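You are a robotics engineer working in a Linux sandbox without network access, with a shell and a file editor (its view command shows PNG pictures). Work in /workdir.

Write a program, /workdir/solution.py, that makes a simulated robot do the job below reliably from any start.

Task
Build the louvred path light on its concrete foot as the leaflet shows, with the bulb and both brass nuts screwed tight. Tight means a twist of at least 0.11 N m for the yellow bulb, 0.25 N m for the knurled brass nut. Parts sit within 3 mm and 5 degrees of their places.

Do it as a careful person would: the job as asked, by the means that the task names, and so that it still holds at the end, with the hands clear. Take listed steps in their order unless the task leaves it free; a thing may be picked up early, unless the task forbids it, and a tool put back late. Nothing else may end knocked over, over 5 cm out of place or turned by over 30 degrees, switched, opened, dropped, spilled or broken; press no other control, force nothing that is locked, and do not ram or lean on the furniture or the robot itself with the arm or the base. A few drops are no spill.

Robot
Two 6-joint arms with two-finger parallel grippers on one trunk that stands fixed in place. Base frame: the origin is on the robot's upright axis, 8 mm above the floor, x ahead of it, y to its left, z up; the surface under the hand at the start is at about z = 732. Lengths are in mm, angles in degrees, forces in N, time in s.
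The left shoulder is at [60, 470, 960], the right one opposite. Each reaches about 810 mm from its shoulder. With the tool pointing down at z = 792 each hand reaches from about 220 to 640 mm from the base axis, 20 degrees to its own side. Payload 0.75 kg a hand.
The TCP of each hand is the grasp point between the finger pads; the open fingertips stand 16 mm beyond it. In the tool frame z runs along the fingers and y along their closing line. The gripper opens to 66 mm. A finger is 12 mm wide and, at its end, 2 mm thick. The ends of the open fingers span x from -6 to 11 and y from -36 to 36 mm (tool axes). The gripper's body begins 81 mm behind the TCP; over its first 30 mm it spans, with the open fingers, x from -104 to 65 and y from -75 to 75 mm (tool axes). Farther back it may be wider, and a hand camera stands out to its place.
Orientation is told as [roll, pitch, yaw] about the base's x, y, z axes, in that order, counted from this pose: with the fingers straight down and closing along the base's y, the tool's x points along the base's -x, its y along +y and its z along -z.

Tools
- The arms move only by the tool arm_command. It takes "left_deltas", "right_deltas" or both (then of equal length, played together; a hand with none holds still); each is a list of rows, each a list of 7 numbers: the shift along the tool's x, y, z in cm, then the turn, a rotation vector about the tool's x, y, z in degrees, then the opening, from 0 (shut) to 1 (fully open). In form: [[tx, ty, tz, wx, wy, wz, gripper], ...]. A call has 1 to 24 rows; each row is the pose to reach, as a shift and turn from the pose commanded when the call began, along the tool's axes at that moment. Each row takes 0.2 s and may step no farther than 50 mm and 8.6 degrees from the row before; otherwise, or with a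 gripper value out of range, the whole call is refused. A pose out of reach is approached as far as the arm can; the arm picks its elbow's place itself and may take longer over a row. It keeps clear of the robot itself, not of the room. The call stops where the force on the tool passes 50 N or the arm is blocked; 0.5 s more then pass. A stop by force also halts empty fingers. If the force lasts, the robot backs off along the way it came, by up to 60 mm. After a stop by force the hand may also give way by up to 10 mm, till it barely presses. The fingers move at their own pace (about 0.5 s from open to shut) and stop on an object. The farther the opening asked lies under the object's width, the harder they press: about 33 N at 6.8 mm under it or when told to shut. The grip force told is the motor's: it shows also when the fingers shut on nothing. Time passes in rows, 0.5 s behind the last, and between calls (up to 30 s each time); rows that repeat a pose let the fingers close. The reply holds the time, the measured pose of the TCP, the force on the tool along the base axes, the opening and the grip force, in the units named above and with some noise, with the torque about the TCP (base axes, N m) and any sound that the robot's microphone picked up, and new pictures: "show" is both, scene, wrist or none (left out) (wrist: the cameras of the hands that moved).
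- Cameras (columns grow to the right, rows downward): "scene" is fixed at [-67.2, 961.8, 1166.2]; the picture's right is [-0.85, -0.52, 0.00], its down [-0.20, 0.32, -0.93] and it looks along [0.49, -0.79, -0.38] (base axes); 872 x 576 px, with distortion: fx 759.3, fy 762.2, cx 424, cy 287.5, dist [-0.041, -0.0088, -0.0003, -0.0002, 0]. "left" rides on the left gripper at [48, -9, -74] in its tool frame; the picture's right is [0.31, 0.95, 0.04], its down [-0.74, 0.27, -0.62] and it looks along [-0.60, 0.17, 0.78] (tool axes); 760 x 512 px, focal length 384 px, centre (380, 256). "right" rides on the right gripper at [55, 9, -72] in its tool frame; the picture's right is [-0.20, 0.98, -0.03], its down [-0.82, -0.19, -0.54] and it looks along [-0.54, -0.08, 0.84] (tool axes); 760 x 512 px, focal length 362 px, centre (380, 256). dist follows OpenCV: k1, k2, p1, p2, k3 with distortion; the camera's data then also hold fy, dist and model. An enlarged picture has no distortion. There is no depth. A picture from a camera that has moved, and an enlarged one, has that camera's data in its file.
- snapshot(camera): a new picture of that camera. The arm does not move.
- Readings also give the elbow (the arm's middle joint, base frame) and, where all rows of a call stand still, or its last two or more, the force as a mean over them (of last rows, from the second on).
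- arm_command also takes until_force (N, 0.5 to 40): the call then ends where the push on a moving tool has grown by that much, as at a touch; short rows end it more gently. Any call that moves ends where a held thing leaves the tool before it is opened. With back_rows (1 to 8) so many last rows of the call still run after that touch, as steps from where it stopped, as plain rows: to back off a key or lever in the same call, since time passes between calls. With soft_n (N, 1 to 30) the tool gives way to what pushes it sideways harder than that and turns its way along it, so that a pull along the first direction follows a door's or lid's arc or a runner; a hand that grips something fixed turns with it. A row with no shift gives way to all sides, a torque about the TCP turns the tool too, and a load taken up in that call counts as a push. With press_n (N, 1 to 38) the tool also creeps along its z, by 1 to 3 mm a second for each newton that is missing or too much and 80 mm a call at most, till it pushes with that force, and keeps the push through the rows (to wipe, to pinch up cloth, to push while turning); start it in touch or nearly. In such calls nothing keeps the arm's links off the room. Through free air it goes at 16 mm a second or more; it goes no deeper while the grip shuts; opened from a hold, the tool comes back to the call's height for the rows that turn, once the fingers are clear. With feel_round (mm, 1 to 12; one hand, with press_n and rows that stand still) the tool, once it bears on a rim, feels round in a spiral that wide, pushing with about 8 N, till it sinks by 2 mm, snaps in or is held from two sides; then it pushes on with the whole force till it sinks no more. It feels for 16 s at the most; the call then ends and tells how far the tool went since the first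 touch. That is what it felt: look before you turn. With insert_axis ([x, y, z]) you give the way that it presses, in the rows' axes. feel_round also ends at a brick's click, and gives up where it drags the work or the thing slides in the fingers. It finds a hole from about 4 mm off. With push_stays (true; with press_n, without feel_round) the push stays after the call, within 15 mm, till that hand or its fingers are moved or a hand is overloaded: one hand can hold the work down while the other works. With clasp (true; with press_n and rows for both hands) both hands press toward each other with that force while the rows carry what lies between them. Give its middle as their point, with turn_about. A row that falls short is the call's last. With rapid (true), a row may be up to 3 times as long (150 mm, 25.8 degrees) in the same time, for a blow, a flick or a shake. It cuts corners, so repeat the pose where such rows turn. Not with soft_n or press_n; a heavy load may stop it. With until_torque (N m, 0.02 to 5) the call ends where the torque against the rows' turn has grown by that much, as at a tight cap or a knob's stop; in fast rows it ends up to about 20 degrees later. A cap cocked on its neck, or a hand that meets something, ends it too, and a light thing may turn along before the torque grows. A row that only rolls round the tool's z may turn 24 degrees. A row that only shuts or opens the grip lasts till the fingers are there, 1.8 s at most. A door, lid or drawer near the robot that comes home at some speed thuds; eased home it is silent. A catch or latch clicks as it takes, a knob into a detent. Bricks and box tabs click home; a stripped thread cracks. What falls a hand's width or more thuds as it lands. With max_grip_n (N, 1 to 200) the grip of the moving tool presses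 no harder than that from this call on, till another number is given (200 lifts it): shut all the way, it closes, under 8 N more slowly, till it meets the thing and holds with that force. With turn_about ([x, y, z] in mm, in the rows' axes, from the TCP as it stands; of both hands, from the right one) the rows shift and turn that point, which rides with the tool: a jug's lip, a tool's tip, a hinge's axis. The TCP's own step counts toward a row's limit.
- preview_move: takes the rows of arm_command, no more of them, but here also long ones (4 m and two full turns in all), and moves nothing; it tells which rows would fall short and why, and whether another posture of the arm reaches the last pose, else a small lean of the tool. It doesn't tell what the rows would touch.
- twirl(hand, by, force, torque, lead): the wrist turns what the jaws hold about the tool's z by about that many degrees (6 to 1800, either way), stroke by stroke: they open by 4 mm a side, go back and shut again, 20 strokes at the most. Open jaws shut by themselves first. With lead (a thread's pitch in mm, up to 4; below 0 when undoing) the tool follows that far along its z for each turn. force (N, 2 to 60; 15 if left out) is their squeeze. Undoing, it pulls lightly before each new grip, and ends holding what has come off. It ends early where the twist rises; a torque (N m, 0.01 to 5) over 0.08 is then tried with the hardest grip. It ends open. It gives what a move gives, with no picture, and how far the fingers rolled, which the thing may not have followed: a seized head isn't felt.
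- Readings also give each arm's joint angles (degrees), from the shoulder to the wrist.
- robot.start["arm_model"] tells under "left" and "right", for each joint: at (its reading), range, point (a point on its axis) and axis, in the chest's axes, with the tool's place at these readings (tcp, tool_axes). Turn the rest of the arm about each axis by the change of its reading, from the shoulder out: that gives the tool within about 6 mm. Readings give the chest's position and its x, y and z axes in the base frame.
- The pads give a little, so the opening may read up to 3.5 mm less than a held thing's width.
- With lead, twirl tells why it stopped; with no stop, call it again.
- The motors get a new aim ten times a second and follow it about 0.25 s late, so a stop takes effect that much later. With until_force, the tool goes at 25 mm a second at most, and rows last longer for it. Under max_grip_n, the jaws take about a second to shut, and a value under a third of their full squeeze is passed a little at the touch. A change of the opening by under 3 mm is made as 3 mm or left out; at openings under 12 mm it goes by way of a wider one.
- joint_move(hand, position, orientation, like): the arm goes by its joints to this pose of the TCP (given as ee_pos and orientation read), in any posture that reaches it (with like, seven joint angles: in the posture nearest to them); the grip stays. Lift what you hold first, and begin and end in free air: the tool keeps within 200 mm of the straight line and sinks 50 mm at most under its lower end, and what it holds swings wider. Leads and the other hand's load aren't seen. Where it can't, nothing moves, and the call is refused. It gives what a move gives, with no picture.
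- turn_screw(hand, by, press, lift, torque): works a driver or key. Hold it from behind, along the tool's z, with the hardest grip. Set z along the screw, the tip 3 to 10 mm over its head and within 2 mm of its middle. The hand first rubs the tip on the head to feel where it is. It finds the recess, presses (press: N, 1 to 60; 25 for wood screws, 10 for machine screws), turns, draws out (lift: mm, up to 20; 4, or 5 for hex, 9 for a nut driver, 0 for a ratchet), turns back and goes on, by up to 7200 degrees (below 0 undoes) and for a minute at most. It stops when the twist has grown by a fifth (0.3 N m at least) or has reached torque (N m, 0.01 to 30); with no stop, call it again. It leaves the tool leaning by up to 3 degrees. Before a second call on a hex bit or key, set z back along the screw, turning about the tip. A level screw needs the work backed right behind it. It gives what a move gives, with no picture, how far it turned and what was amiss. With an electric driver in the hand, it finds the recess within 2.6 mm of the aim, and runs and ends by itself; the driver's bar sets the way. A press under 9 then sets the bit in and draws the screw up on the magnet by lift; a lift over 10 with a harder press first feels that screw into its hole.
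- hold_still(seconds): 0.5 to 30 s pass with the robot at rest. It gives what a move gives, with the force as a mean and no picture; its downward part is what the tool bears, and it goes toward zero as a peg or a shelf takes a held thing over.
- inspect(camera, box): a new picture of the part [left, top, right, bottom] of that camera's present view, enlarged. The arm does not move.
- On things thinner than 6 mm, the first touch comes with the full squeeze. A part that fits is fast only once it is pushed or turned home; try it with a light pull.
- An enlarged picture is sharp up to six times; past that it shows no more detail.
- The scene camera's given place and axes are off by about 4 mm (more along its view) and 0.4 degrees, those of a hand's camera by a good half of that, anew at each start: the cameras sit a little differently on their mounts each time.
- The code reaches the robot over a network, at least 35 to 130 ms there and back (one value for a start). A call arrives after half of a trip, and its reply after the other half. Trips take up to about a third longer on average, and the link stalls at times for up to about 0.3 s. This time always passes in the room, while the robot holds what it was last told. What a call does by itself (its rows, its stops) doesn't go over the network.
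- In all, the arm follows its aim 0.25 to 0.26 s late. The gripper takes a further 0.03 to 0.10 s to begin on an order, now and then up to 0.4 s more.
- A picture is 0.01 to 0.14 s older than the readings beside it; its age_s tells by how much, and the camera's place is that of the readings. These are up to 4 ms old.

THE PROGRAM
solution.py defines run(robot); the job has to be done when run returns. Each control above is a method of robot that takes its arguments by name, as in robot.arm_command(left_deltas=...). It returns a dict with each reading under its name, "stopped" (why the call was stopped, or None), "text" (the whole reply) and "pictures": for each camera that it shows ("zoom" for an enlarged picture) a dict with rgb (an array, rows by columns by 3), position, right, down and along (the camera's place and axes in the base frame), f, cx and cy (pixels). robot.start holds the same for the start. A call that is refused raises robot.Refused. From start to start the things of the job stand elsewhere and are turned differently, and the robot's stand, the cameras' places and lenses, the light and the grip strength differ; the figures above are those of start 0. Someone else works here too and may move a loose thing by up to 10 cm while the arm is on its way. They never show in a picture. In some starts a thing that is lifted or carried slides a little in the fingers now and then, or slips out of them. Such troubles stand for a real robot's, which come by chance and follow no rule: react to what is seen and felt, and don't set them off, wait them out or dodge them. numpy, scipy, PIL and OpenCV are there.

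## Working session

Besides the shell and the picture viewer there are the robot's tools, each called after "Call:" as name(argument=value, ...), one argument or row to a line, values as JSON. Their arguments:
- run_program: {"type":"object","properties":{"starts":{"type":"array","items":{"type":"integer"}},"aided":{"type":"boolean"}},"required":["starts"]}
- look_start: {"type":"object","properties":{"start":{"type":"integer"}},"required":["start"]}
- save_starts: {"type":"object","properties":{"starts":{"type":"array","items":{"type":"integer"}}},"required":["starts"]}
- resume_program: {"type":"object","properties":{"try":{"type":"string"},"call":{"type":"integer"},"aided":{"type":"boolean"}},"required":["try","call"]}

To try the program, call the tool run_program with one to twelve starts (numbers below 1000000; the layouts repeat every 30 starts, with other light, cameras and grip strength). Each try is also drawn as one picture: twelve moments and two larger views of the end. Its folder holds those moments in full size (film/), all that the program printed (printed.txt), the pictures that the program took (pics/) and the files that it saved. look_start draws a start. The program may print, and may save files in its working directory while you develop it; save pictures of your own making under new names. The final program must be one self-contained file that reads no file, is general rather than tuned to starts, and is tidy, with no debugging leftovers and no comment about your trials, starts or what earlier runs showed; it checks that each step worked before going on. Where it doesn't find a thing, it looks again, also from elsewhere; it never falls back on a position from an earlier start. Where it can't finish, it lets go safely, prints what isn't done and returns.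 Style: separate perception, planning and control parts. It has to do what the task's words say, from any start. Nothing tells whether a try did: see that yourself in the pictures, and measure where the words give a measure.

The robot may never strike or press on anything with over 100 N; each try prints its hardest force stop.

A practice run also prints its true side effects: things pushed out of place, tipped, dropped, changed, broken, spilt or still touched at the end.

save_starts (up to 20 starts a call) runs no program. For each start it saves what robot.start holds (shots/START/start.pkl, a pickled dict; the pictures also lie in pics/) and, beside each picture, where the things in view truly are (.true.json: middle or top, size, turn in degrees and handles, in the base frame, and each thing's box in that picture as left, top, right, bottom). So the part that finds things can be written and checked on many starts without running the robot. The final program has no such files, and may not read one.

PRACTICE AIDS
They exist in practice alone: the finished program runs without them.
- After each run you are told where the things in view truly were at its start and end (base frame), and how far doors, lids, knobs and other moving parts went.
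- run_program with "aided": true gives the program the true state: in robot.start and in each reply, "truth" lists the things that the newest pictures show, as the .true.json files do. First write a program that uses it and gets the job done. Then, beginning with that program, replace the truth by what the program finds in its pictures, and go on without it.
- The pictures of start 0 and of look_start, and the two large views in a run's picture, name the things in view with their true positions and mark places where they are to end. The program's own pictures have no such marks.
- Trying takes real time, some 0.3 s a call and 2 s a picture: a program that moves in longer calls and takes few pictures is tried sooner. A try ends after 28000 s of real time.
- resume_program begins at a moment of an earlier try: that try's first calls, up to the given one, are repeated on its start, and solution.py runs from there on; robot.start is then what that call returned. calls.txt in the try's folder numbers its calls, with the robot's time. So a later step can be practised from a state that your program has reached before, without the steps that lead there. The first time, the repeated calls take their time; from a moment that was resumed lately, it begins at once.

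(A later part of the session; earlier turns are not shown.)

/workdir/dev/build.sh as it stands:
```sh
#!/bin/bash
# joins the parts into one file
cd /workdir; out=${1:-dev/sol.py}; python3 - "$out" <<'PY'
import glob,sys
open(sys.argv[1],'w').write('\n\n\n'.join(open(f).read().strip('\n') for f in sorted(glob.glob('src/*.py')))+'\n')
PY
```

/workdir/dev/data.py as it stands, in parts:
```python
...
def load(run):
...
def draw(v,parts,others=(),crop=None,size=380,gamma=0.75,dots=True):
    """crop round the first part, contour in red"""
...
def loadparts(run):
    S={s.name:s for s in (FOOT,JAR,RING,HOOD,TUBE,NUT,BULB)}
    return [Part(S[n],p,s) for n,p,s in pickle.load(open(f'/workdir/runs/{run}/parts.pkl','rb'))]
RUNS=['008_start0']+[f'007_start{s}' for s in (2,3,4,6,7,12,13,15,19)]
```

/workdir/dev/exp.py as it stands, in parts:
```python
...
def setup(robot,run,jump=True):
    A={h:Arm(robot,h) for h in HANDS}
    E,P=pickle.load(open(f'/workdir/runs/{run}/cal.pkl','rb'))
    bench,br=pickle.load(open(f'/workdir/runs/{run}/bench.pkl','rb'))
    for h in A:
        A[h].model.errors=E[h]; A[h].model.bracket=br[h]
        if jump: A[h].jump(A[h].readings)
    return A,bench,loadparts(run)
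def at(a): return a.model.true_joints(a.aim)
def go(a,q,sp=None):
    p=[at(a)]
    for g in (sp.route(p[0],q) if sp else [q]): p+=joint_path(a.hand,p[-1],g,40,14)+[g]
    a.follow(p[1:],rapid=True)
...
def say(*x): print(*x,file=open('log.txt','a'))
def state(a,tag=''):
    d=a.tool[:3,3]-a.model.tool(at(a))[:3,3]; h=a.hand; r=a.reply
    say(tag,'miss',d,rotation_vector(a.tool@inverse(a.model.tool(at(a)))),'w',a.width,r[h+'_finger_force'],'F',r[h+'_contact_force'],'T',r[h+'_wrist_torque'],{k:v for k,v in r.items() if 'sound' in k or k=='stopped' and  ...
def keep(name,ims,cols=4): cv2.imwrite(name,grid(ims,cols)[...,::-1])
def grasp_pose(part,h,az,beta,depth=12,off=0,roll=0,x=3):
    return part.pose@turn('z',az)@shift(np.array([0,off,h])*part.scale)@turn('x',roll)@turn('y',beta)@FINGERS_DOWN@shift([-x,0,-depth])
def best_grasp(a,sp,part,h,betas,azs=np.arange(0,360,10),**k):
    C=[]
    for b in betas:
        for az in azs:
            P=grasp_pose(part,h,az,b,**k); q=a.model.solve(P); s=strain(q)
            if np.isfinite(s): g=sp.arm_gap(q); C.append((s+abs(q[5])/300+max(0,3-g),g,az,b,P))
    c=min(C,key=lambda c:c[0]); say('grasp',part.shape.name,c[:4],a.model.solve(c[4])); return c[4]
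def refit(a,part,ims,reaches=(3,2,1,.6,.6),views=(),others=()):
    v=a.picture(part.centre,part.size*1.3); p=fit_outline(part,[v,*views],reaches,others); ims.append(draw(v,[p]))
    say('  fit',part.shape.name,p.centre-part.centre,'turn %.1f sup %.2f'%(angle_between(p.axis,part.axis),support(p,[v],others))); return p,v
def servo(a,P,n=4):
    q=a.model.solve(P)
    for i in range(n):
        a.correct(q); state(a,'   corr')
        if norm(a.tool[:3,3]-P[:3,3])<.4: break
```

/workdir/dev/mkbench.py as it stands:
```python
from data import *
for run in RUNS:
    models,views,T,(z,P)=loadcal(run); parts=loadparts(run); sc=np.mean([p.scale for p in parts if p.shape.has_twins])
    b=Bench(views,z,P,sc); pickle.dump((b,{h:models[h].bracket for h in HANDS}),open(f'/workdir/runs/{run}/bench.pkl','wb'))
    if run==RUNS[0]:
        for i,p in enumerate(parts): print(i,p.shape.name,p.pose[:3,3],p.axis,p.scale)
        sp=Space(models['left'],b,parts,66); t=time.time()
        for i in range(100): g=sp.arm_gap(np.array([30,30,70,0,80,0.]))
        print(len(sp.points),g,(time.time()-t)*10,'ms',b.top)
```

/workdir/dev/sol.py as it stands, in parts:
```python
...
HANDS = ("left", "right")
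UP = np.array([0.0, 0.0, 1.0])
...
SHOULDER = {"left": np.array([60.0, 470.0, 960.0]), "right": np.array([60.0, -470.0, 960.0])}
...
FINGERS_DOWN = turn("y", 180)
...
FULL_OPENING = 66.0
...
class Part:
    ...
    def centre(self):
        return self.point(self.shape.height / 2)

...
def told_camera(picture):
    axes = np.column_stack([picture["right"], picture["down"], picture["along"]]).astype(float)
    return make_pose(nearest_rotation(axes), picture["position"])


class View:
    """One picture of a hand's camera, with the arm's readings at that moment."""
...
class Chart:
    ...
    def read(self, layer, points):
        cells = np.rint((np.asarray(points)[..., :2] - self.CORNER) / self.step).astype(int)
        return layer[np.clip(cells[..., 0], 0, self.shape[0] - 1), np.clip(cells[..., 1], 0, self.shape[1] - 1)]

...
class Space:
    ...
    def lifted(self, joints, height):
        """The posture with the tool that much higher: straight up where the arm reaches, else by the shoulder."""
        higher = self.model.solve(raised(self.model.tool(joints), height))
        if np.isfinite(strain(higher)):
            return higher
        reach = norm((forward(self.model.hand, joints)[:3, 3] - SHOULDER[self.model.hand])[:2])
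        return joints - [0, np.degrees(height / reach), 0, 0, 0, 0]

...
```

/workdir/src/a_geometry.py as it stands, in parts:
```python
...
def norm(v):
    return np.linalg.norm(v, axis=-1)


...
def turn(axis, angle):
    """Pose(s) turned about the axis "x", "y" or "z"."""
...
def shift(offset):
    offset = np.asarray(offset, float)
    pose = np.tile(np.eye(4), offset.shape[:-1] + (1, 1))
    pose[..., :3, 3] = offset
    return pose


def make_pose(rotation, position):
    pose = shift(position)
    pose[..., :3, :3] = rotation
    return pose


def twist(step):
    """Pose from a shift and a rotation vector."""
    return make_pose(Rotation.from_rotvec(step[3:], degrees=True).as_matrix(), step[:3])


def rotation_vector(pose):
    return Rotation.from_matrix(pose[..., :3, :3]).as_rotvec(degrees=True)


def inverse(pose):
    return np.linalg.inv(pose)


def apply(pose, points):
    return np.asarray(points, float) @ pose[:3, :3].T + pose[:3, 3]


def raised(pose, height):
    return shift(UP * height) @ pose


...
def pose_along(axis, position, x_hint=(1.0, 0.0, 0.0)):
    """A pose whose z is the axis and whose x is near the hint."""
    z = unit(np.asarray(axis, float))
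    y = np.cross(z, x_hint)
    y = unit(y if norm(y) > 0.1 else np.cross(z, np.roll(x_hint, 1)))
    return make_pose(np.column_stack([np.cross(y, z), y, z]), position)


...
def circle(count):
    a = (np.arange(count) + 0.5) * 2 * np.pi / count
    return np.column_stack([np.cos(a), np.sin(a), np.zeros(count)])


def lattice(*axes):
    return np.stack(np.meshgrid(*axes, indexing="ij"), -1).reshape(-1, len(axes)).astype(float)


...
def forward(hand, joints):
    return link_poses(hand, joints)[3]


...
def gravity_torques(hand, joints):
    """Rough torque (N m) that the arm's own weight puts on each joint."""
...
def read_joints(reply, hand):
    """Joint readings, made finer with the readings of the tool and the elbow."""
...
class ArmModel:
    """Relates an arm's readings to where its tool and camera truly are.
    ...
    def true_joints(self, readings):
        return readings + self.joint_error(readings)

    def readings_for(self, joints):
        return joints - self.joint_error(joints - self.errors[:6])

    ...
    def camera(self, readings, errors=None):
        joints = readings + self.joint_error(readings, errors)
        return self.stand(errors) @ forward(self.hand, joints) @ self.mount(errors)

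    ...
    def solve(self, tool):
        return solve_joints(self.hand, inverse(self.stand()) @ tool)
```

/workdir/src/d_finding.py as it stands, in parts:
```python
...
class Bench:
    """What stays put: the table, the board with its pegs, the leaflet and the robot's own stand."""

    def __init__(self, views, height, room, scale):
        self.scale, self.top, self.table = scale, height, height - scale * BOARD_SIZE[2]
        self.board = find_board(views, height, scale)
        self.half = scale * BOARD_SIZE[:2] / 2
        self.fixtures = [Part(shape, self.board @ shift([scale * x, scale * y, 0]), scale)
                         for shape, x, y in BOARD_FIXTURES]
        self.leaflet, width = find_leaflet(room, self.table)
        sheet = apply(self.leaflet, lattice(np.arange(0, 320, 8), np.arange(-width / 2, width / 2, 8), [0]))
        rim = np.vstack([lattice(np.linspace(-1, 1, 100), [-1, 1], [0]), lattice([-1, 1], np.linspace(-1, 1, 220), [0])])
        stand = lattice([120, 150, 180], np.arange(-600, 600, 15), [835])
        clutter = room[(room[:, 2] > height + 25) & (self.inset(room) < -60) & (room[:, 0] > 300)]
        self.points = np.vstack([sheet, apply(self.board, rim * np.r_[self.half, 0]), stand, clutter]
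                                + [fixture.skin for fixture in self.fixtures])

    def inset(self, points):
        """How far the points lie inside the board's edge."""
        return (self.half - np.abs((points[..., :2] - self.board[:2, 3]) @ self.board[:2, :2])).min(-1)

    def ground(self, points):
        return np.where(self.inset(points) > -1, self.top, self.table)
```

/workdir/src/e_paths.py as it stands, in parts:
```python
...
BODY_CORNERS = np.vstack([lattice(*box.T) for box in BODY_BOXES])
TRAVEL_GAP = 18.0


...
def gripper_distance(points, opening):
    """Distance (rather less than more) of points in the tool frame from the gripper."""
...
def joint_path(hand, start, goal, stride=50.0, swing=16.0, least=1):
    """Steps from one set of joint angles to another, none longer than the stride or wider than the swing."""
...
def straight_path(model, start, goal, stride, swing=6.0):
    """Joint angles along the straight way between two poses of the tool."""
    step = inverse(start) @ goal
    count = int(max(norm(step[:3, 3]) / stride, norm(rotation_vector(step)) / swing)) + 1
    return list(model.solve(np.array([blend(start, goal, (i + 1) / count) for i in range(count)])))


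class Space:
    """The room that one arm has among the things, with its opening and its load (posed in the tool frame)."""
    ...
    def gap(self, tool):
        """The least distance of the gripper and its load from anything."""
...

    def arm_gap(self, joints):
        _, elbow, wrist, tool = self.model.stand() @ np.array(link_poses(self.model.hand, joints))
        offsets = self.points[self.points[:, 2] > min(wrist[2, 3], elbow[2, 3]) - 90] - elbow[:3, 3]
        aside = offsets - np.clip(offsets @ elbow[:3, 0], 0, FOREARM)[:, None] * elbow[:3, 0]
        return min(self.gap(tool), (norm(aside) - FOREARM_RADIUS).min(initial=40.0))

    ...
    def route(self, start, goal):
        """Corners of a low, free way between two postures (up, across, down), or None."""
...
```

```bash
cd /workdir/dev; cat > t.py <<'E'
from data import *
ALL=[]
for run in RUNS[1:]+['007_start0']:
    st,log=pickle.load(open(f'/workdir/runs/{run}/log.pkl','rb'))
    for h in HANDS:
        C=np.array([e['qc'] for e in log if e['h']==h],float); R=np.array([read_joints(e['r'],h) for e in log if e['h']==h]); d=np.diff(C,axis=0); e=(R-C)[1:]; G=np.array([gravity_torques(h,r) for r in R])[1:]; o=[]
        ALL.append((d,e,G))
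        for j in range(6):
            m=abs(d[:,j])>3; A=np.c_[-np.sign(d[m,j]),G[m,j]]; k=np.linalg.lstsq(A,e[m,j],rcond=None)[0]; o.append((*k,(e[m,j]-A@k).std()))
        o=np.array(o); print(run[4:],h[0],o[:,0],o[1:5,1],o[:,2])
d,e,G=[np.vstack(x) for x in zip(*ALL)]
for j in range(6):
    m=abs(d[:,j])>3; s=-np.sign(d[m,j]); A=np.c_[s,s*abs(G[m,j]),G[m,j],s*0+1]; k=np.linalg.lstsq(A,e[m,j],rcond=None)[0]; print(j,k.round(3).tolist(),(e[m,j]-A@k).std().round(2),abs(G[m,j]).mean().round(2))
E
python3 t.py
```

```text
start2 l [0.12 0.83 0.37 0.1  0.35 0.31] [ 0.15  0.08  0.98 -0.52] [0.3  0.26 0.28 0.14 0.19 0.24]
start2 r [0.19 0.97 0.26 0.1  0.09 0.32] [ 0.18  0.09  0.54 -0.1 ] [0.14 0.23 0.3  0.16 0.28 0.18]
start3 l [0.18 0.92 0.48 0.13 0.19 0.23] [0.15 0.12 0.75 0.53] [0.1  0.14 0.19 0.13 0.14 0.11]
start3 r [0.17 0.97 0.54 0.13 0.15 0.29] [0.15 0.11 0.74 0.58] [0.07 0.18 0.18 0.09 0.16 0.19]
start4 l [0.2  1.06 0.4  0.11 0.39 0.09] [ 0.16  0.12  0.87 -0.91] [0.29 0.26 0.27 0.12 0.17 0.36]
start4 r [0.23 1.23 0.54 0.13 0.28 0.32] [0.18 0.1  0.65 0.21] [0.19 0.28 0.25 0.17 0.27 0.22]
start6 l [0.09 0.92 0.28 0.05 0.21 0.15] [0.15 0.14 1.36 0.79] [0.19 0.32 0.48 0.1  0.28 0.26]
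start6 r [0.1  1.16 0.57 0.13 0.18 0.16] [0.15 0.13 0.55 0.16] [0.21 0.33 0.4  0.13 0.37 0.25]
start7 l [0.11 0.81 0.39 0.1  0.1  0.03] [0.15 0.08 1.05 1.04] [0.17 0.29 0.33 0.13 0.31 0.27]
start7 r [0.13 1.04 0.24 0.1  0.21 0.18] [0.19 0.04 0.6  0.19] [0.11 0.24 0.2  0.11 0.14 0.2 ]
start12 l [0.15 0.82 0.49 0.05 0.23 0.24] [0.14 0.1  1.06 0.83] [0.09 0.18 0.13 0.15 0.19 0.14]
start12 r [0.19 1.05 0.43 0.16 0.09 0.15] [0.17 0.09 0.63 0.31] [0.11 0.19 0.22 0.14 0.24 0.2 ]
start13 l [0.13 0.72 0.34 0.08 0.07 0.08] [0.14 0.1  0.92 0.8 ] [0.16 0.13 0.23 0.15 0.14 0.17]
start13 r [0.18 1.03 0.64 0.13 0.28 0.27] [ 0.16  0.12  0.54 -0.19] [0.16 0.17 0.22 0.18 0.24 0.21]
start15 l [0.17 0.9  0.48 0.11 0.22 0.13] [ 0.15  0.1   0.82 -0.03] [0.11 0.14 0.12 0.05 0.11 0.16]
start15 r [0.11 1.03 0.4  0.12 0.18 0.17] [0.16 0.09 0.56 0.42] [0.09 0.19 0.06 0.13 0.13 0.17]
start19 l [-0.04  0.89  0.35  0.05  0.09  0.08] [0.15 0.07 1.03 0.8 ] [0.3  0.27 0.26 0.09 0.25 0.36]
start19 r [0.19 1.03 0.45 0.18 0.32 0.21] [0.18 0.07 0.97 0.58] [0.17 0.33 0.27 0.15 0.26 0.26]
start0 l [0.27 1.07 0.71 0.14 0.19 0.26] [0.16 0.1  0.93 0.86] [0.22 0.28 0.29 0.14 0.28 0.35]
start0 r [0.12 1.02 0.7  0.15 0.19 0.21] [0.14 0.15 0.65 0.63] [0.14 0.34 0.4  0.13 0.23 0.15]
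0 [0.147, 0.0, 0.0, -0.017] 0.2 0.0
1 [0.366, 0.103, 0.148, 0.204] 0.23 5.83
2 [0.67, -0.055, -0.176, 1.08] 0.31 3.92
3 [0.066, 0.295, 0.764, 0.015] 0.15 0.19
4 [0.116, 0.475, 0.356, -0.051] 0.26 0.18
5 [0.146, 1.907, 0.12, -0.014] 0.26 0.03
```

```bash
cd /workdir && cat > src/g_control.py <<'E'
# =====================================================================================
# Control
# =====================================================================================


class Trouble(Exception):
    """A step did not go as planned."""


FRICTION = np.array([0.15, 0.40, 0.45, 0.08, 0.15, 0.15])  # how far each joint trails its command
FRICTION_PER_LOAD = np.array([0.0, 0.10, 0.0, 0.3, 0.3, 0.0])  # and how much farther per N m
SAG_PER_LOAD = np.array([0.0, 0.175, 0.09, 0.75, 0.4, 0.0])
REVERSAL = np.array([0.05, 0.12, 0.12, 0.12, 0.12, 0.12])  # the change of aim over which the lead builds up


class Arm:
    """Drives one arm along true joint paths, making up for its friction and sag."""

    def __init__(self, robot, hand):
        self.robot, self.hand = robot, hand
        self.take(robot.start)
        self.lens = robot.start["pictures"][hand]
        self.command = forward(hand, self.readings)
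        self.model = ArmModel(hand, inverse(self.command) @ told_camera(self.lens))
        self.aim, self.lead, self.bias = self.readings, np.zeros(6), np.zeros(6)
        self.opening = FULL_OPENING

    def take(self, reply):
        self.reply = reply
        self.readings = read_joints(reply, self.hand)
        self.width = float(reply[self.hand + "_width"])

    @property
    def joints(self):
        return self.model.true_joints(self.readings)

    @property
    def tool(self):
        return self.model.tool(self.joints)

    def jump(self, readings):
        """Goes to these joint readings by the robot's own move, after which the command is known."""
        pose = forward(self.hand, readings - SAG_PER_LOAD * gravity_torques(self.hand, readings))
        angles = Rotation.from_matrix((pose @ FINGERS_DOWN)[:3, :3]).as_euler("xyz", degrees=True)
        self.take(self.robot.joint_move(hand=self.hand, position=pose[:3, 3].tolist(), orientation=angles.tolist()))
        self.command, self.aim, self.lead, self.bias = pose, readings, np.zeros(6), np.zeros(6)

    def rows(self, path):
        """Rows of arm_command for a list of true joint angles."""
        rows, start = [], inverse(self.command)
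        for joints in path:
            aim = self.model.readings_for(joints)
            load = gravity_torques(self.hand, aim)
            self.aim, self.lead = aim, np.clip(self.lead + (aim - self.aim) / REVERSAL, -1, 1)
            self.command = forward(self.hand, aim + (FRICTION + FRICTION_PER_LOAD * np.abs(load)) * self.lead
                                   - SAG_PER_LOAD * load)
            step = start @ self.command
            rows.append([*(step[:3, 3] / 10).tolist(), *rotation_vector(step).tolist(), self.opening / FULL_OPENING])
        return rows

    def follow(self, path, **options):
        if not np.isfinite(path).all():
            raise Trouble("out of reach")
        for first in range(0, len(path), 24):
            rows = self.rows(path[first:first + 24])
            self.take(self.robot.arm_command(**{self.hand + "_deltas": rows}, **options))
            if self.reply["stopped"] or "out of reach" in self.reply["text"]:
                raise Trouble(self.reply["stopped"] or "out of reach")

    def travel(self, corners):
        """Moves briskly through free air."""
        path = [self.model.true_joints(self.aim)]
        for corner in corners:
            path += joint_path(self.hand, path[-1], corner, 40, 14) + [corner]
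        self.bias = np.zeros(6)
        self.follow(path[1:], rapid=True)

    def step(self, goal, gain=0.6, **options):
        """One straight move, aimed off by what the last ones missed; returns how far it fell short."""
        aimed = shift(goal[:3, 3]) @ twist(self.bias) @ make_pose(goal[:3, :3], np.zeros(3))
        start = self.model.tool(self.model.true_joints(self.aim))
        self.follow(straight_path(self.model, start, aimed, 8.0, 4.0), **options)
        miss = goal[:3, 3] - self.tool[:3, 3]
        self.bias += np.r_[gain * miss, 0.25 * rotation_vector(goal @ inverse(self.tool))]
        return miss

    def set_opening(self, opening, **options):
        self.opening = float(np.clip(opening, 0, FULL_OPENING))
        self.follow([self.model.true_joints(self.aim)], **options)

    def picture(self, target=None, radius=None):
        """The camera's view, enlarged about a ball of that radius if one is given."""
        if target is None:
            picture = self.robot.snapshot(camera=self.hand)["pictures"][self.hand]
        else:
            local = apply(inverse(self.model.camera(self.readings)), target)
            full = np.array([self.lens["cx"], self.lens["cy"]], float)
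            share = np.clip(self.lens["f"] * radius * norm(local) / local[2] ** 2 / full[1], 0.2, 1)
            middle = np.clip(full + self.lens["f"] * local[:2] / local[2], share * full, (2 - share) * full)
            box = np.rint([*(middle - share * full), *(middle + share * full)]).astype(int)
            picture = self.robot.inspect(camera=self.hand, box=box.tolist())["pictures"]["zoom"]
        return View(picture, self.model, self.width)
E
python3 - <<'E'
s=open('/workdir/src/e_paths.py').read()
s=s.replace('''TRAVEL_GAP = 18.0
''','''STAND = np.vstack([lattice([80, 120, 158], np.arange(-600, 600, 20), [790, 850])]
                  + [SHOULDER[hand] + radius * circle(24) + UP * z
                     for hand in HANDS for radius, z in ((90, -80), (55, -30), (55, 30))])
TRAVEL_GAP = 18.0
''')
s=s.replace('''    def arm_gap(self, joints):
''','''    def arm_gap(self, joints):
        told = forward(self.model.hand, joints - self.model.errors[:6])
        if told[0, 3] < 400 and gripper_distance(apply(inverse(told), STAND), FULL_OPENING) < 12:
            return -np.inf
''')
open('/workdir/src/e_paths.py','w').write(s)
s=open('/workdir/src/d_finding.py').read()
s=s.replace('''        stand = lattice([120, 150, 180], np.arange(-600, 600, 15), [835])
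''','').replace("stand, clutter]","clutter]").replace(", the leaflet and the robot's own stand",", the leaflet and the things around")
open('/workdir/src/d_finding.py','w').write(s)
s=open('/workdir/dev/exp.py').read()
s=s[:s.index('def go(')]+'''def go(a,q,sp=None): a.travel(sp.route(at(a),q) if sp else [q])
def steps(a,P,d,ds,tag='steps',gain=.6):
    """steps to P+d*s for s in ds"""
    F=pose_along(d,[0,0,0],P[:3,3]-SHOULDER[a.hand])[:3,:3]
    say(tag,' '.join('%g:(%.1f %.1f %.1f)'%(s,*(-a.step(shift(np.asarray(d)*s)@P,gain)@F)) for s in ds))
def grip(a,w,**k): a.set_opening(w,**k)
'''+s[s.index('def say'):s.index('def servo')]
s=s.replace("ims.append(draw(v,[p]))","ims.append(draw(v,[p],size=300))")
s=s.replace("""    d=a.tool[:3,3]-a.model.tool(at(a))[:3,3]; h=a.hand; r=a.reply
    say(tag,'miss',d,rotation_vector(a.tool@inverse(a.model.tool(at(a)))),'w'""","""    h=a.hand; r=a.reply
    say(tag,'w'""")
open('/workdir/dev/exp.py','w').write(s)
E
dev/build.sh; (cd dev; python3 mkbench.py >/dev/null)
cat > solution.py <<'E'
import sys; sys.path.insert(0,'/workdir/dev')
from exp import *
def run(robot):
    A,bench,parts=setup(robot,'008_start0'); L=A['left']; R=A['right']; ims=[]
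    go(R,np.array([0,-10,100,0,80,0.]))
    a=L
    for i,h,beta,w,k in ((10,19,45,15,{}),(4,70,15,53.2,{}),(1,10,0,30,dict(off=45,roll=-12)),(1,10,0,30,dict(off=45,roll=0))):
        p=parts[i]; a.opening=min(66,w+(14 if i!=1 else 22)); sp=Space(a.model,bench,parts,a.opening)
        G=best_grasp(a,sp,p,h,(beta,-beta),**k)
        go(a,a.model.solve(G@shift([0,0,-45])),sp)
        q,v=refit(a,p,ims); G=shift(q.centre-p.centre)@G; p=q
        steps(a,G,-G[:3,2],(33,25,18,12,7,3,0))
        grip(a,0); state(a,'shut'); q,v=refit(a,p,ims); rel=inverse(v.tool)@q.pose
        steps(a,G,UP,(4,10,30)); q,v=refit(a,p.at(a.tool@rel),ims,(5,4,3,2,1,.6)); rel=inverse(v.tool)@q.pose
        say('  in hand',apply(rel,[0,0,h]),rel[:3,2],a.width)
        a.step(raised(G,30)@turn('y',-20 if beta<40 else 20*np.sign(-G[2,0])),0); q,v=refit(a,p.at(a.tool@rel),ims,(5,4,3,2,1,.6))
        steps(a,G,UP,(30,18,10,6,3,0,-2)); state(a,'down'); grip(a,min(66,w+14)); steps(a,G,-G[:3,2],(4,10,20,45)); parts[i],v=refit(a,p,ims)
        keep('m.png',ims,5)
E
```

```text
(no output)
```

Call:
run_program(
  starts=[0],
  aided=true,
)

```text
start 0: the program crashed; ended at 5 s after 3 calls; force stops 0; side effects: none; picture: runs/014_start0/film.png
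truly, at the start (base frame, mm): concrete lamp foot middle [466.0, 209.0, 812.0], turned -68.0 degrees; tinted lamp jar middle [572.0, 343.0, 787.0], turned 89.0 degrees; white spacer tube middle [524.0, -131.0, 747.0], turned -49.0 degrees; white spacer tube middle [566.0, 219.0, 758.0], turned -27.0 degrees; green louvre ring middle [298.0, 431.0, 752.0], turned -2.0 degrees; white spacer tube middle [341.0, 102.0, 758.0], turned -134.0 degrees; white spacer tube middle [360.0, 54.0, 758.0], turned 115.0 degrees; green louvre ring middle [500.0, 567.0, 749.0], turned -6.0 degrees; white spacer tube middle [613.0, 250.0, 747.0], turned 73.0 degrees; white spacer tube middle [555.0, -96.0, 758.0], turned 148.0 degrees; black lamp hood middle [566.0, 0.0, 766.0], turned -92.0 degrees; yellow bulb middle [522.0, 313.0, 761.0], turned -98.0 degrees; knurled brass nut middle [518.0, -101.0, 751.0], turned -166.0 degrees; knurled brass nut middle [433.0, -56.0, 751.0], turned 138.0 degrees; path light board middle [455.0, 213.0, 744.0], turned -82.0 degrees
truly, at the end (base frame, mm): concrete lamp foot middle [466.0, 209.0, 812.0], turned -68.0 degrees; tinted lamp jar middle [572.0, 343.0, 787.0], turned 89.0 degrees; white spacer tube middle [524.0, -131.0, 747.0], turned -49.0 degrees; white spacer tube middle [566.0, 219.0, 758.0], turned -27.0 degrees; green louvre ring middle [298.0, 431.0, 752.0], turned -2.0 degrees; white spacer tube middle [341.0, 102.0, 758.0], turned -134.0 degrees; white spacer tube middle [360.0, 54.0, 758.0], turned 115.0 degrees; green louvre ring middle [500.0, 567.0, 749.0], turned -6.0 degrees; white spacer tube middle [613.0, 250.0, 747.0], turned 73.0 degrees; white spacer tube middle [555.0, -96.0, 758.0], turned 148.0 degrees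; black lamp hood middle [566.0, 0.0, 766.0], turned -92.0 degrees; yellow bulb middle [522.0, 313.0, 761.0], turned -98.0 degrees; knurled brass nut middle [518.0, -101.0, 751.0], turned -166.0 degrees; knurled brass nut middle [433.0, -56.0, 751.0], turned 138.0 degrees; path light board middle [455.0, 213.0, 744.0], turned -82.0 degrees
Traceback (most recent call last):
  File "solution.py", line 10, in run
    go(a,a.model.solve(G@shift([0,0,-45])),sp)
    ~~^^^^^^^^^^^^^^^^^^^^^^^^^^^^^^^^^^^^^^^^
  File "/workdir/dev/exp.py", line 17, in go
    def go(a,q,sp=None): a.travel(sp.route(at(a),q) if sp else [q])
                         ~~~~~~~~^^^^^^^^^^^^^^^^^^^^^^^^^^^^^^^^^^
  File "/workdir/dev/sol.py", line 1090, in travel
    for corner in corners:
                  ^^^^^^^
TypeError: 'NoneType' object is not iterable
```

```bash
cd /workdir && dev/lg; cp $(ls -d runs/* | tail -1)/m.png dev/m.png
```

```text
grasp tube ((0.5442818242807208), (6.492837727353569), (210), 45) [70.28 46.82 87.91 -49.47 65.76 -50.02]cp: cannot stat 'runs/014_start0/m.png': No such file or directory
```

View /workdir/dev/m.png

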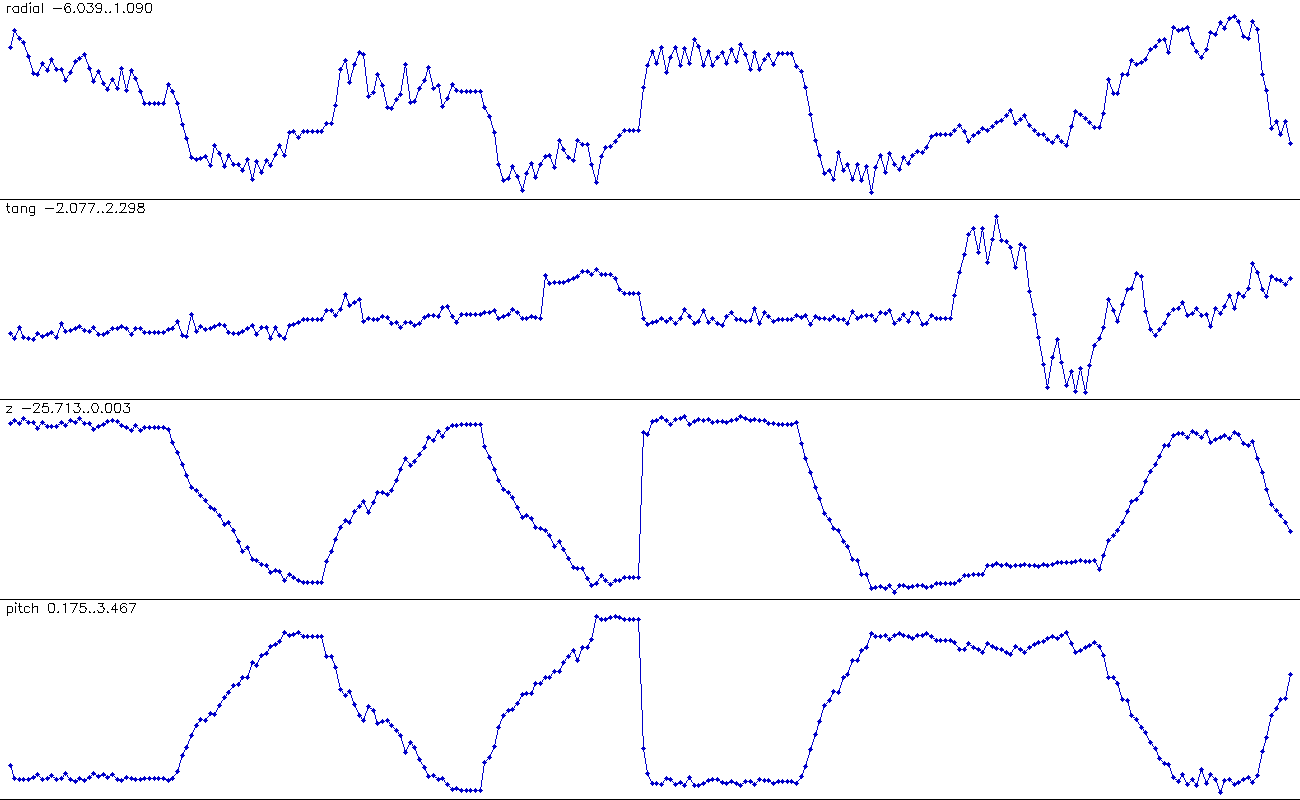

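```bash
cd /workdir && sed -i 's/if np.isfinite(s): g=sp.arm_gap(q);/if np.isfinite(s+strain(a.model.solve(P@shift([0,0,-45])))): g=min(sp.arm_gap(a.model.solve(P@shift([0,0,-d]))) for d in (0,20,45));/' dev/exp.py
```

```text
(no output)
```

Call:
run_program(
  starts=[0],
  aided=true,
)

```text
start 0: the program crashed; ended at 35 s after 33 calls; force stops 0; side effects: none; picture: runs/015_start0/film.png
truly, at the start (base frame, mm): concrete lamp foot middle [466.0, 209.0, 812.0], turned -68.0 degrees; tinted lamp jar middle [572.0, 343.0, 787.0], turned 89.0 degrees; white spacer tube middle [524.0, -131.0, 747.0], turned -49.0 degrees; white spacer tube middle [566.0, 219.0, 758.0], turned -27.0 degrees; green louvre ring middle [298.0, 431.0, 752.0], turned -2.0 degrees; white spacer tube middle [341.0, 102.0, 758.0], turned -134.0 degrees; white spacer tube middle [360.0, 54.0, 758.0], turned 115.0 degrees; green louvre ring middle [500.0, 567.0, 749.0], turned -6.0 degrees; white spacer tube middle [613.0, 250.0, 747.0], turned 73.0 degrees; white spacer tube middle [555.0, -96.0, 758.0], turned 148.0 degrees; black lamp hood middle [566.0, 0.0, 766.0], turned -92.0 degrees; yellow bulb middle [522.0, 313.0, 761.0], turned -98.0 degrees; knurled brass nut middle [518.0, -101.0, 751.0], turned -166.0 degrees; knurled brass nut middle [433.0, -56.0, 751.0], turned 138.0 degrees; path light board middle [455.0, 213.0, 744.0], turned -82.0 degrees
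truly, at the end (base frame, mm): concrete lamp foot middle [466.0, 209.0, 812.0], turned -68.0 degrees; tinted lamp jar middle [572.0, 343.0, 787.0], turned 89.0 degrees; white spacer tube middle [524.0, -131.0, 747.0], turned -49.0 degrees; white spacer tube middle [566.0, 219.0, 758.0], turned -27.0 degrees; green louvre ring middle [298.0, 431.0, 752.0], turned -2.0 degrees; white spacer tube middle [341.0, 101.0, 758.0], turned -133.0 degrees; white spacer tube middle [360.0, 54.0, 758.0], turned 115.0 degrees; green louvre ring middle [500.0, 567.0, 749.0], turned -6.0 degrees; white spacer tube middle [613.0, 250.0, 747.0], turned 73.0 degrees; white spacer tube middle [555.0, -96.0, 758.0], turned 148.0 degrees; black lamp hood middle [566.0, 0.0, 766.0], turned -92.0 degrees; yellow bulb middle [503.0, 315.0, 761.0], turned 176.0 degrees; knurled brass nut middle [518.0, -101.0, 751.0], turned -166.0 degrees; knurled brass nut middle [433.0, -56.0, 751.0], turned 138.0 degrees; path light board middle [455.0, 213.0, 744.0], turned -82.0 degrees
Traceback (most recent call last):
  File "solution.py", line 10, in run
    go(a,a.model.solve(G@shift([0,0,-45])),sp)
    ~~^^^^^^^^^^^^^^^^^^^^^^^^^^^^^^^^^^^^^^^^
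  File "/workdir/dev/exp.py", line 17, in go
    def go(a,q,sp=None): a.travel(sp.route(at(a),q) if sp else [q])
                         ~~~~~~~~^^^^^^^^^^^^^^^^^^^^^^^^^^^^^^^^^^
  File "/workdir/dev/sol.py", line 1090, in travel
    for corner in corners:
                  ^^^^^^^
TypeError: 'NoneType' object is not iterable
```

```bash
cd /workdir && dev/lg; rm dev/m.png; cp $(ls -d runs/* | tail -1)/m.png dev/m.png
```

```text
grasp tube ((0.6292625347985876), (6.543753640940994), (220), 45) [69.48 50.53 79.77 -43.75 73.75 -48.52]
 fit tube [-0.07 0.02 -0.31] turn 0.4 sup 0.77
steps 33:(-1.2 1.5 0.1) 25:(0.7 -0.5 0.1) 18:(0.6 -0.3 -0.4) 12:(0.0 -0.4 -0.0) 7:(0.4 0.1 0.8) 3:(0.2 -0.3 -0.2) 0:(-0.5 0.4 -0.6)
shut w 13.6 32.8 F [-1.2, -2.8, 6.6] T [0.08, 0.1, 0.1] 
 fit tube [-0.53 0.78 0.17] turn 0.1 sup 0.78
steps 4:(-1.1 0.8 -1.3) 10:(-1.3 0.6 -0.6) 30:(0.7 -1.1 -0.6)
 fit tube [1.7 0.32 -1.35] turn 5.2 sup 0.73
 in hand [3.05 0.62 12.57] [0.64 -0.06 -0.76] 13.6
 fit tube [-0.83 1.87 -1.34] turn 8.9 sup 0.63
steps 30:(0.8 -1.0 1.9) 18:(1.4 -0.9 2.2) 10:(1.5 -0.2 0.9) 6:(1.6 -0.4 1.1) 3:(-0.7 0.8 -2.1) 0:(-1.1 1.1 -0.4) -2:(0.5 0.4 1.1)
down w 13.6 33.1 F [-3.5, 12.3, 6.3] T [-0.15, 0.03, -0.18] 
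steps 4:(-1.7 -0.1 -0.5) 10:(-1.5 0.0 0.4) 20:(0.3 -0.1 0.3) 45:(-0.8 0.4 -2.9)
 fit tube [0.12 -0.79 -0.17] turn 0.1 sup 0.76
grasp jar ((0.24950837348359592), (5.675535355363531), (350), -15) [14.13 36.06 83.66 -1.46 45.51 5.03]
```

View /workdir/dev/m.png

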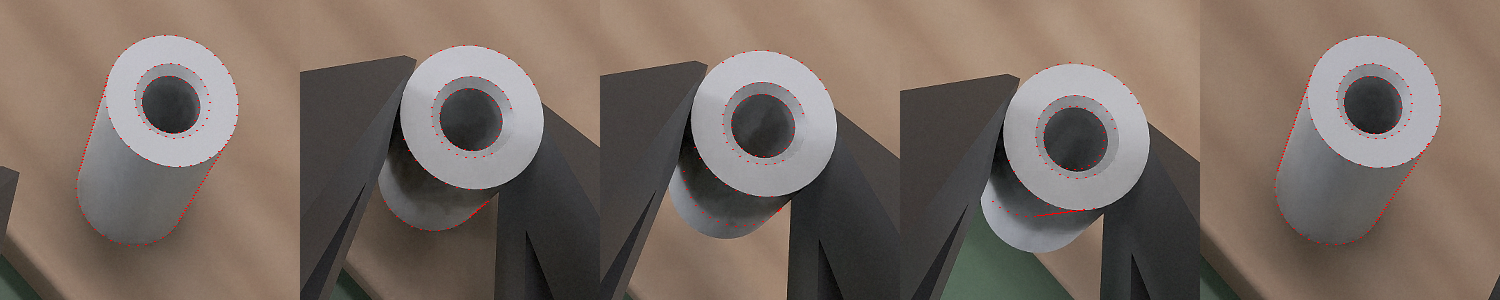

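```bash
cd /workdir/dev; cat >> data.py <<'E'
def light(run):
    E,P=pickle.load(open(f'/workdir/runs/{run}/cal.pkl','rb')); bench,br=pickle.load(open(f'/workdir/runs/{run}/bench.pkl','rb'))
    M={h:ArmModel(h,br[h]) for h in HANDS}
    for h in HANDS: M[h].errors=E[h]
    return M,bench,loadparts(run)
E
cat > t.py <<'E'
from data import *; from exp import grasp_pose
M,bench,parts=light('008_start0'); m=M['left']; sp=Space(m,bench,parts,66)
a=m.solve(grasp_pose(parts[10],19,220,45)@shift([0,0,-45])); b=m.solve(grasp_pose(parts[4],70,350,-15)@shift([0,0,-45]))
print(a,b,sp.arm_gap(a),sp.arm_gap(b),sp.route(a,b))
for h in (0,5,10,50,100,200): print(h,[(sp.lifted(q,h),sp.arm_gap(sp.lifted(q,h))) for q in (a,b)])
print(gripper_distance(apply(inverse(forward('left',a-m.errors[:6])), STAND), FULL_OPENING))
E
python3 t.py
```

```text
[ 72.84  48.4   76.57 -41.31  79.47 -50.2 ] [14.23 30.14 84.96 -1.39 50.12  4.99] 17.920675471940296 19.426249668134414 None
0 [(array([ 72.84,  48.4 ,  76.57, -41.31,  79.47, -50.2 ]), np.float64(17.920675471940466)), (array([14.23, 30.14, 84.96, -1.39, 50.12,  4.99]), np.float64(19.4262496681343))]
5 [(array([ 72.84,  47.82,  76.62, -41.24,  79.87, -50.56]), -inf), (array([14.23, 29.74, 84.62, -1.38, 50.87,  4.96]), np.float64(23.795647464755415))]
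10 [(array([ 72.84,  47.24,  76.66, -41.18,  80.28, -50.93]), -inf), (array([14.23, 29.34, 84.26, -1.36, 51.63,  4.94]), np.float64(28.39870856080206))]
50 [(array([ 72.83,  42.92,  76.3 , -40.76,  83.8 , -54.02]), np.float64(40.0)), (array([14.23, 26.58, 80.76, -1.26, 57.89,  4.76]), np.float64(40.0))]
100 [(array([ 72.82,  38.37,  74.3 , -40.48,  88.78, -58.31]), np.float64(40.0)), (array([14.23, 24.27, 74.7 , -1.17, 66.26,  4.56]), np.float64(40.0))]
200 [(array([ 72.81,  32.69,  64.53, -41.31, 100.48, -68.45]), np.float64(40.0)), (array([14.22, 24.59, 54.99, -1.07, 85.64,  4.17]), np.float64(40.0))]
12.70061416631603
```

```bash
cd /workdir; python3 - <<'E'
s=open('/workdir/src/e_paths.py').read()
s=s.replace('''        if told[0, 3] < 400 and gripper_distance(apply(inverse(told), STAND), FULL_OPENING) < 12:
            return -np.inf
''','''        own = gripper_distance(apply(inverse(told), STAND), FULL_OPENING) - 10
''').replace("return min(self.gap(tool), (norm","return min(own, self.gap(tool), (norm").replace("np.arange(-600, 600, 20), [790, 850]","np.arange(-600, 600, 8), [790, 850]")
open('/workdir/src/e_paths.py','w').write(s)
E
dev/build.sh; (cd dev; python3 t.py | head -1); sed -i 's/((10,19,45,15,{}),/(/' solution.py
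```

```text
[ 72.84  48.4   76.57 -41.31  79.47 -50.2 ] [14.23 30.14 84.96 -1.39 50.12  4.99] 0.7408070549313948 19.426249668134414 None
```

Call:
run_program(
  starts=[0],
  aided=true,
)

```text
start 0: the program crashed; ended at 52 s after 49 calls; force stops 0; side effects: pl louvre0 is still touched; picture: runs/016_start0/film.png
truly, at the start (base frame, mm): concrete lamp foot middle [466.0, 209.0, 812.0], turned -68.0 degrees; tinted lamp jar middle [572.0, 343.0, 787.0], turned 89.0 degrees; white spacer tube middle [524.0, -131.0, 747.0], turned -49.0 degrees; white spacer tube middle [566.0, 219.0, 758.0], turned -27.0 degrees; green louvre ring middle [298.0, 431.0, 752.0], turned -2.0 degrees; white spacer tube middle [341.0, 102.0, 758.0], turned -134.0 degrees; white spacer tube middle [360.0, 54.0, 758.0], turned 115.0 degrees; green louvre ring middle [500.0, 567.0, 749.0], turned -6.0 degrees; white spacer tube middle [613.0, 250.0, 747.0], turned 73.0 degrees; white spacer tube middle [555.0, -96.0, 758.0], turned 148.0 degrees; black lamp hood middle [566.0, 0.0, 766.0], turned -92.0 degrees; yellow bulb middle [522.0, 313.0, 761.0], turned -98.0 degrees; knurled brass nut middle [518.0, -101.0, 751.0], turned -166.0 degrees; knurled brass nut middle [433.0, -56.0, 751.0], turned 138.0 degrees; path light board middle [455.0, 213.0, 744.0], turned -82.0 degrees
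truly, at the end (base frame, mm): concrete lamp foot middle [466.0, 209.0, 812.0], turned -68.0 degrees; tinted lamp jar middle [573.0, 343.0, 787.0], turned 89.0 degrees; white spacer tube middle [524.0, -131.0, 747.0], turned -49.0 degrees; white spacer tube middle [566.0, 219.0, 758.0], turned -27.0 degrees; green louvre ring middle [305.0, 438.0, 790.0], turned 3.0 degrees; white spacer tube middle [341.0, 102.0, 758.0], turned -134.0 degrees; white spacer tube middle [360.0, 54.0, 758.0], turned 115.0 degrees; green louvre ring middle [500.0, 567.0, 749.0], turned -6.0 degrees; white spacer tube middle [613.0, 250.0, 747.0], turned 73.0 degrees; white spacer tube middle [555.0, -96.0, 758.0], turned 148.0 degrees; black lamp hood middle [566.0, 0.0, 766.0], turned -92.0 degrees; yellow bulb middle [503.0, 315.0, 761.0], turned 176.0 degrees; knurled brass nut middle [518.0, -101.0, 751.0], turned -166.0 degrees; knurled brass nut middle [433.0, -56.0, 751.0], turned 138.0 degrees; path light board middle [455.0, 213.0, 744.0], turned -82.0 degrees; black lamp holder middle [528.0, 745.0, 761.0], turned -114.0 degrees
Traceback (most recent call last):
  File "solution.py", line 16, in run
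    a.step(raised(G,30)@turn('y',-20 if beta<40 else 20*np.sign(-G[2,0])),0); q,v=refit(a,p.at(a.tool@rel),ims,(5,4,3,2,1,.6))
    ~~~~~~^^^^^^^^^^^^^^^^^^^^^^^^^^^^^^^^^^^^^^^^^^^^^^^^^^^^^^^^^^^^^^^^^^
  File "/workdir/dev/sol.py", line 1098, in step
    self.follow(straight_path(self.model, start, aimed, 8.0, 4.0), **options)
    ~~~~~~~~~~~^^^^^^^^^^^^^^^^^^^^^^^^^^^^^^^^^^^^^^^^^^^^^^^^^^^^^^^^^^^^^^
  File "/workdir/dev/sol.py", line 1084, in follow
    raise Trouble(self.reply["stopped"] or "out of reach")
sol.Trouble: out of reach
```

```bash
cd /workdir && echo 'rm -f /workdir/dev/m.png; cp $d/m.png /workdir/dev/m.png 2>/dev/null; true' >> dev/lg; dev/lg
```

```text
grasp jar ((0.24950837348359592), (5.675535355363531), (350), -15) [14.13 36.06 83.66 -1.46 45.51 5.03]
 fit jar [-0.15 0.09 0.7] turn 0.3 sup 0.68
steps 33:(1.1 1.3 -1.1) 25:(2.9 0.6 1.4) 18:(-2.5 -0.2 -1.4) 12:(-1.4 -0.3 0.6) 7:(-0.6 -0.6 0.1) 3:(0.0 -0.6 -0.4) 0:(0.2 -0.1 0.2)
shut w 53.0 33.2 F [-10.7, 2.3, 2.8] T [0.05, 0.31, -0.02] 
 fit jar [1.11 0.03 -0.66] turn 0.6 sup 0.68
steps 4:(0.4 0.7 -3.0) 10:(-1.2 0.3 -0.1) 30:(-0.1 -0.0 -2.1)
 fit jar [-0.3 0.38 0.29] turn 0.3 sup 0.71
 in hand [2.47 0.19 12.77] [-0.25 -0.01 -0.97] 53.0
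 fit jar [-1.52 -0.1 0.35] turn 0.9 sup 0.71
steps 30:(-1.1 -0.5 1.9) 18:(0.3 0.2 1.0) 10:(0.3 0.3 0.3) 6:(-0.4 0.3 0.7) 3:(-1.8 -1.5 -2.9) 0:(0.1 0.1 0.0) -2:(1.8 0.9 1.7)
down w 53.0 33.4 F [1.6, -1.0, 8.6] T [0.13, 0.13, 0.0] 
steps 4:(2.1 1.1 3.0) 10:(0.7 -0.4 1.9) 20:(0.7 -0.5 0.4) 45:(-0.3 -0.9 -1.3)
 fit jar [2.01 0.58 -0.27] turn 1.3 sup 0.64
grasp ring ((1.5463730917596956), (4.4504281868333075), (40), 0) [-9.41 9.2 153.1 41.89 15.93 -11.99]
 fit ring [-0.09 0.12 0.09] turn 0.3 sup 0.81
steps 33:(-1.3 1.0 0.4) 25:(-3.4 0.4 -1.5) 18:(2.0 0.5 0.3) 12:(2.0 0.6 1.2) 7:(-0.2 -0.3 0.6) 3:(-2.6 -0.2 -0.6) 0:(1.1 -0.1 -0.6)
shut w 35.6 33.1 F [-5.1, 2.2, 9.4] T [-0.03, 0.28, -0.04] 
 fit ring [2.44 -0.27 0.25] turn 1.3 sup 0.79
steps 4:(3.1 0.1 -1.1) 10:(-1.3 -0.4 -0.9) 30:(-0.4 -0.8 0.7)
 fit ring [0.24 2.83 3.43] turn 10.4 sup 0.71
 in hand [1.44 -42.88 17.05] [0.04 -0.02 -1.] 29.4
```

View /workdir/dev/m.png

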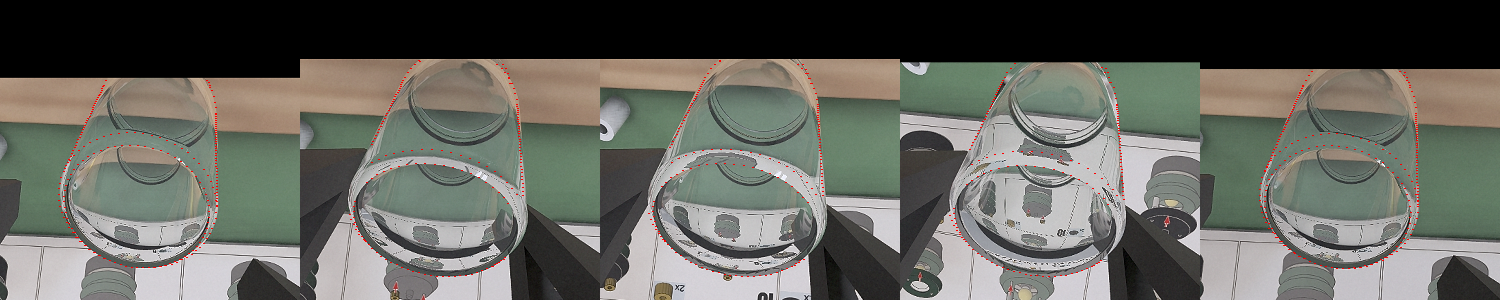

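```bash
cd /workdir; cat > solution.py <<'E'
import sys; sys.path.insert(0,'/workdir/dev')
from exp import *
import exp
def run(robot):
    A,bench,parts=setup(robot,'007_start7'); L=A['left']; R=A['right']; ims=[]
    go(R,np.array([0,-10,100,0,80,0.]))
    a=L; i=max((1,2),key=lambda i:parts[i].centre[0])
    def st(P,d,ds):
        for s in ds: a.step(shift(np.asarray(d)*s)@P,.5)
    for h,off,roll,force in ((10,45,-12,200),(15.5,43,0,200),(14,43,10,200),(14,43,10,8),(12,43,20,200),(11,43,10,8)):
        p=parts[i]; a.opening=46; sp=Space(a.model,bench,parts,a.opening); say('==',h,off,roll,force)
        G=best_grasp(a,sp,p,h,(0,),off=off,roll=roll)
        go(a,a.model.solve(G@shift([0,0,-35])),sp)
        q,v=refit(a,p,[]); G=shift(q.centre-p.centre)@G; p=q
        st(G,-G[:3,2],(22,12,7,3,0))
        def tips(q,v):
            t=q.local(apply(v.tool,[(3,s*a.width/2,16) for s in (-1,1)])); say('   tips r,h',np.c_[norm(t[:,:2]),t[:,2]].ravel(),a.width,a.reply['left_finger_force'],(inverse(v.tool)@q.pose)[:3,2])
        grip(a,0,max_grip_n=force); q,v=refit(a,p,[]); rel=inverse(v.tool)@q.pose; tips(q,v)
        try:
            st(G,UP,(6,25)); q,v=refit(a,p.at(a.tool@rel),ims,(5,4,3,2,1,.6)); rel=inverse(v.tool)@q.pose; tips(q,v)
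            a.take(robot.hold_still(seconds=15));  q,v=refit(a,p.at(a.tool@rel),[],(5,4,3,2,1,.6)); tips(q,v)
            st(G,UP,(14,8,4))
        except Trouble as e: say(e,a.reply['text'][-300:]); a.jump(a.readings)
        grip(a,46); st(G,-G[:3,2],(15,45)); parts[i],v=refit(a,p,[],(8,6,4,2,1))
        keep('m.png',ims,6)
E
```

```text
(no output)
```

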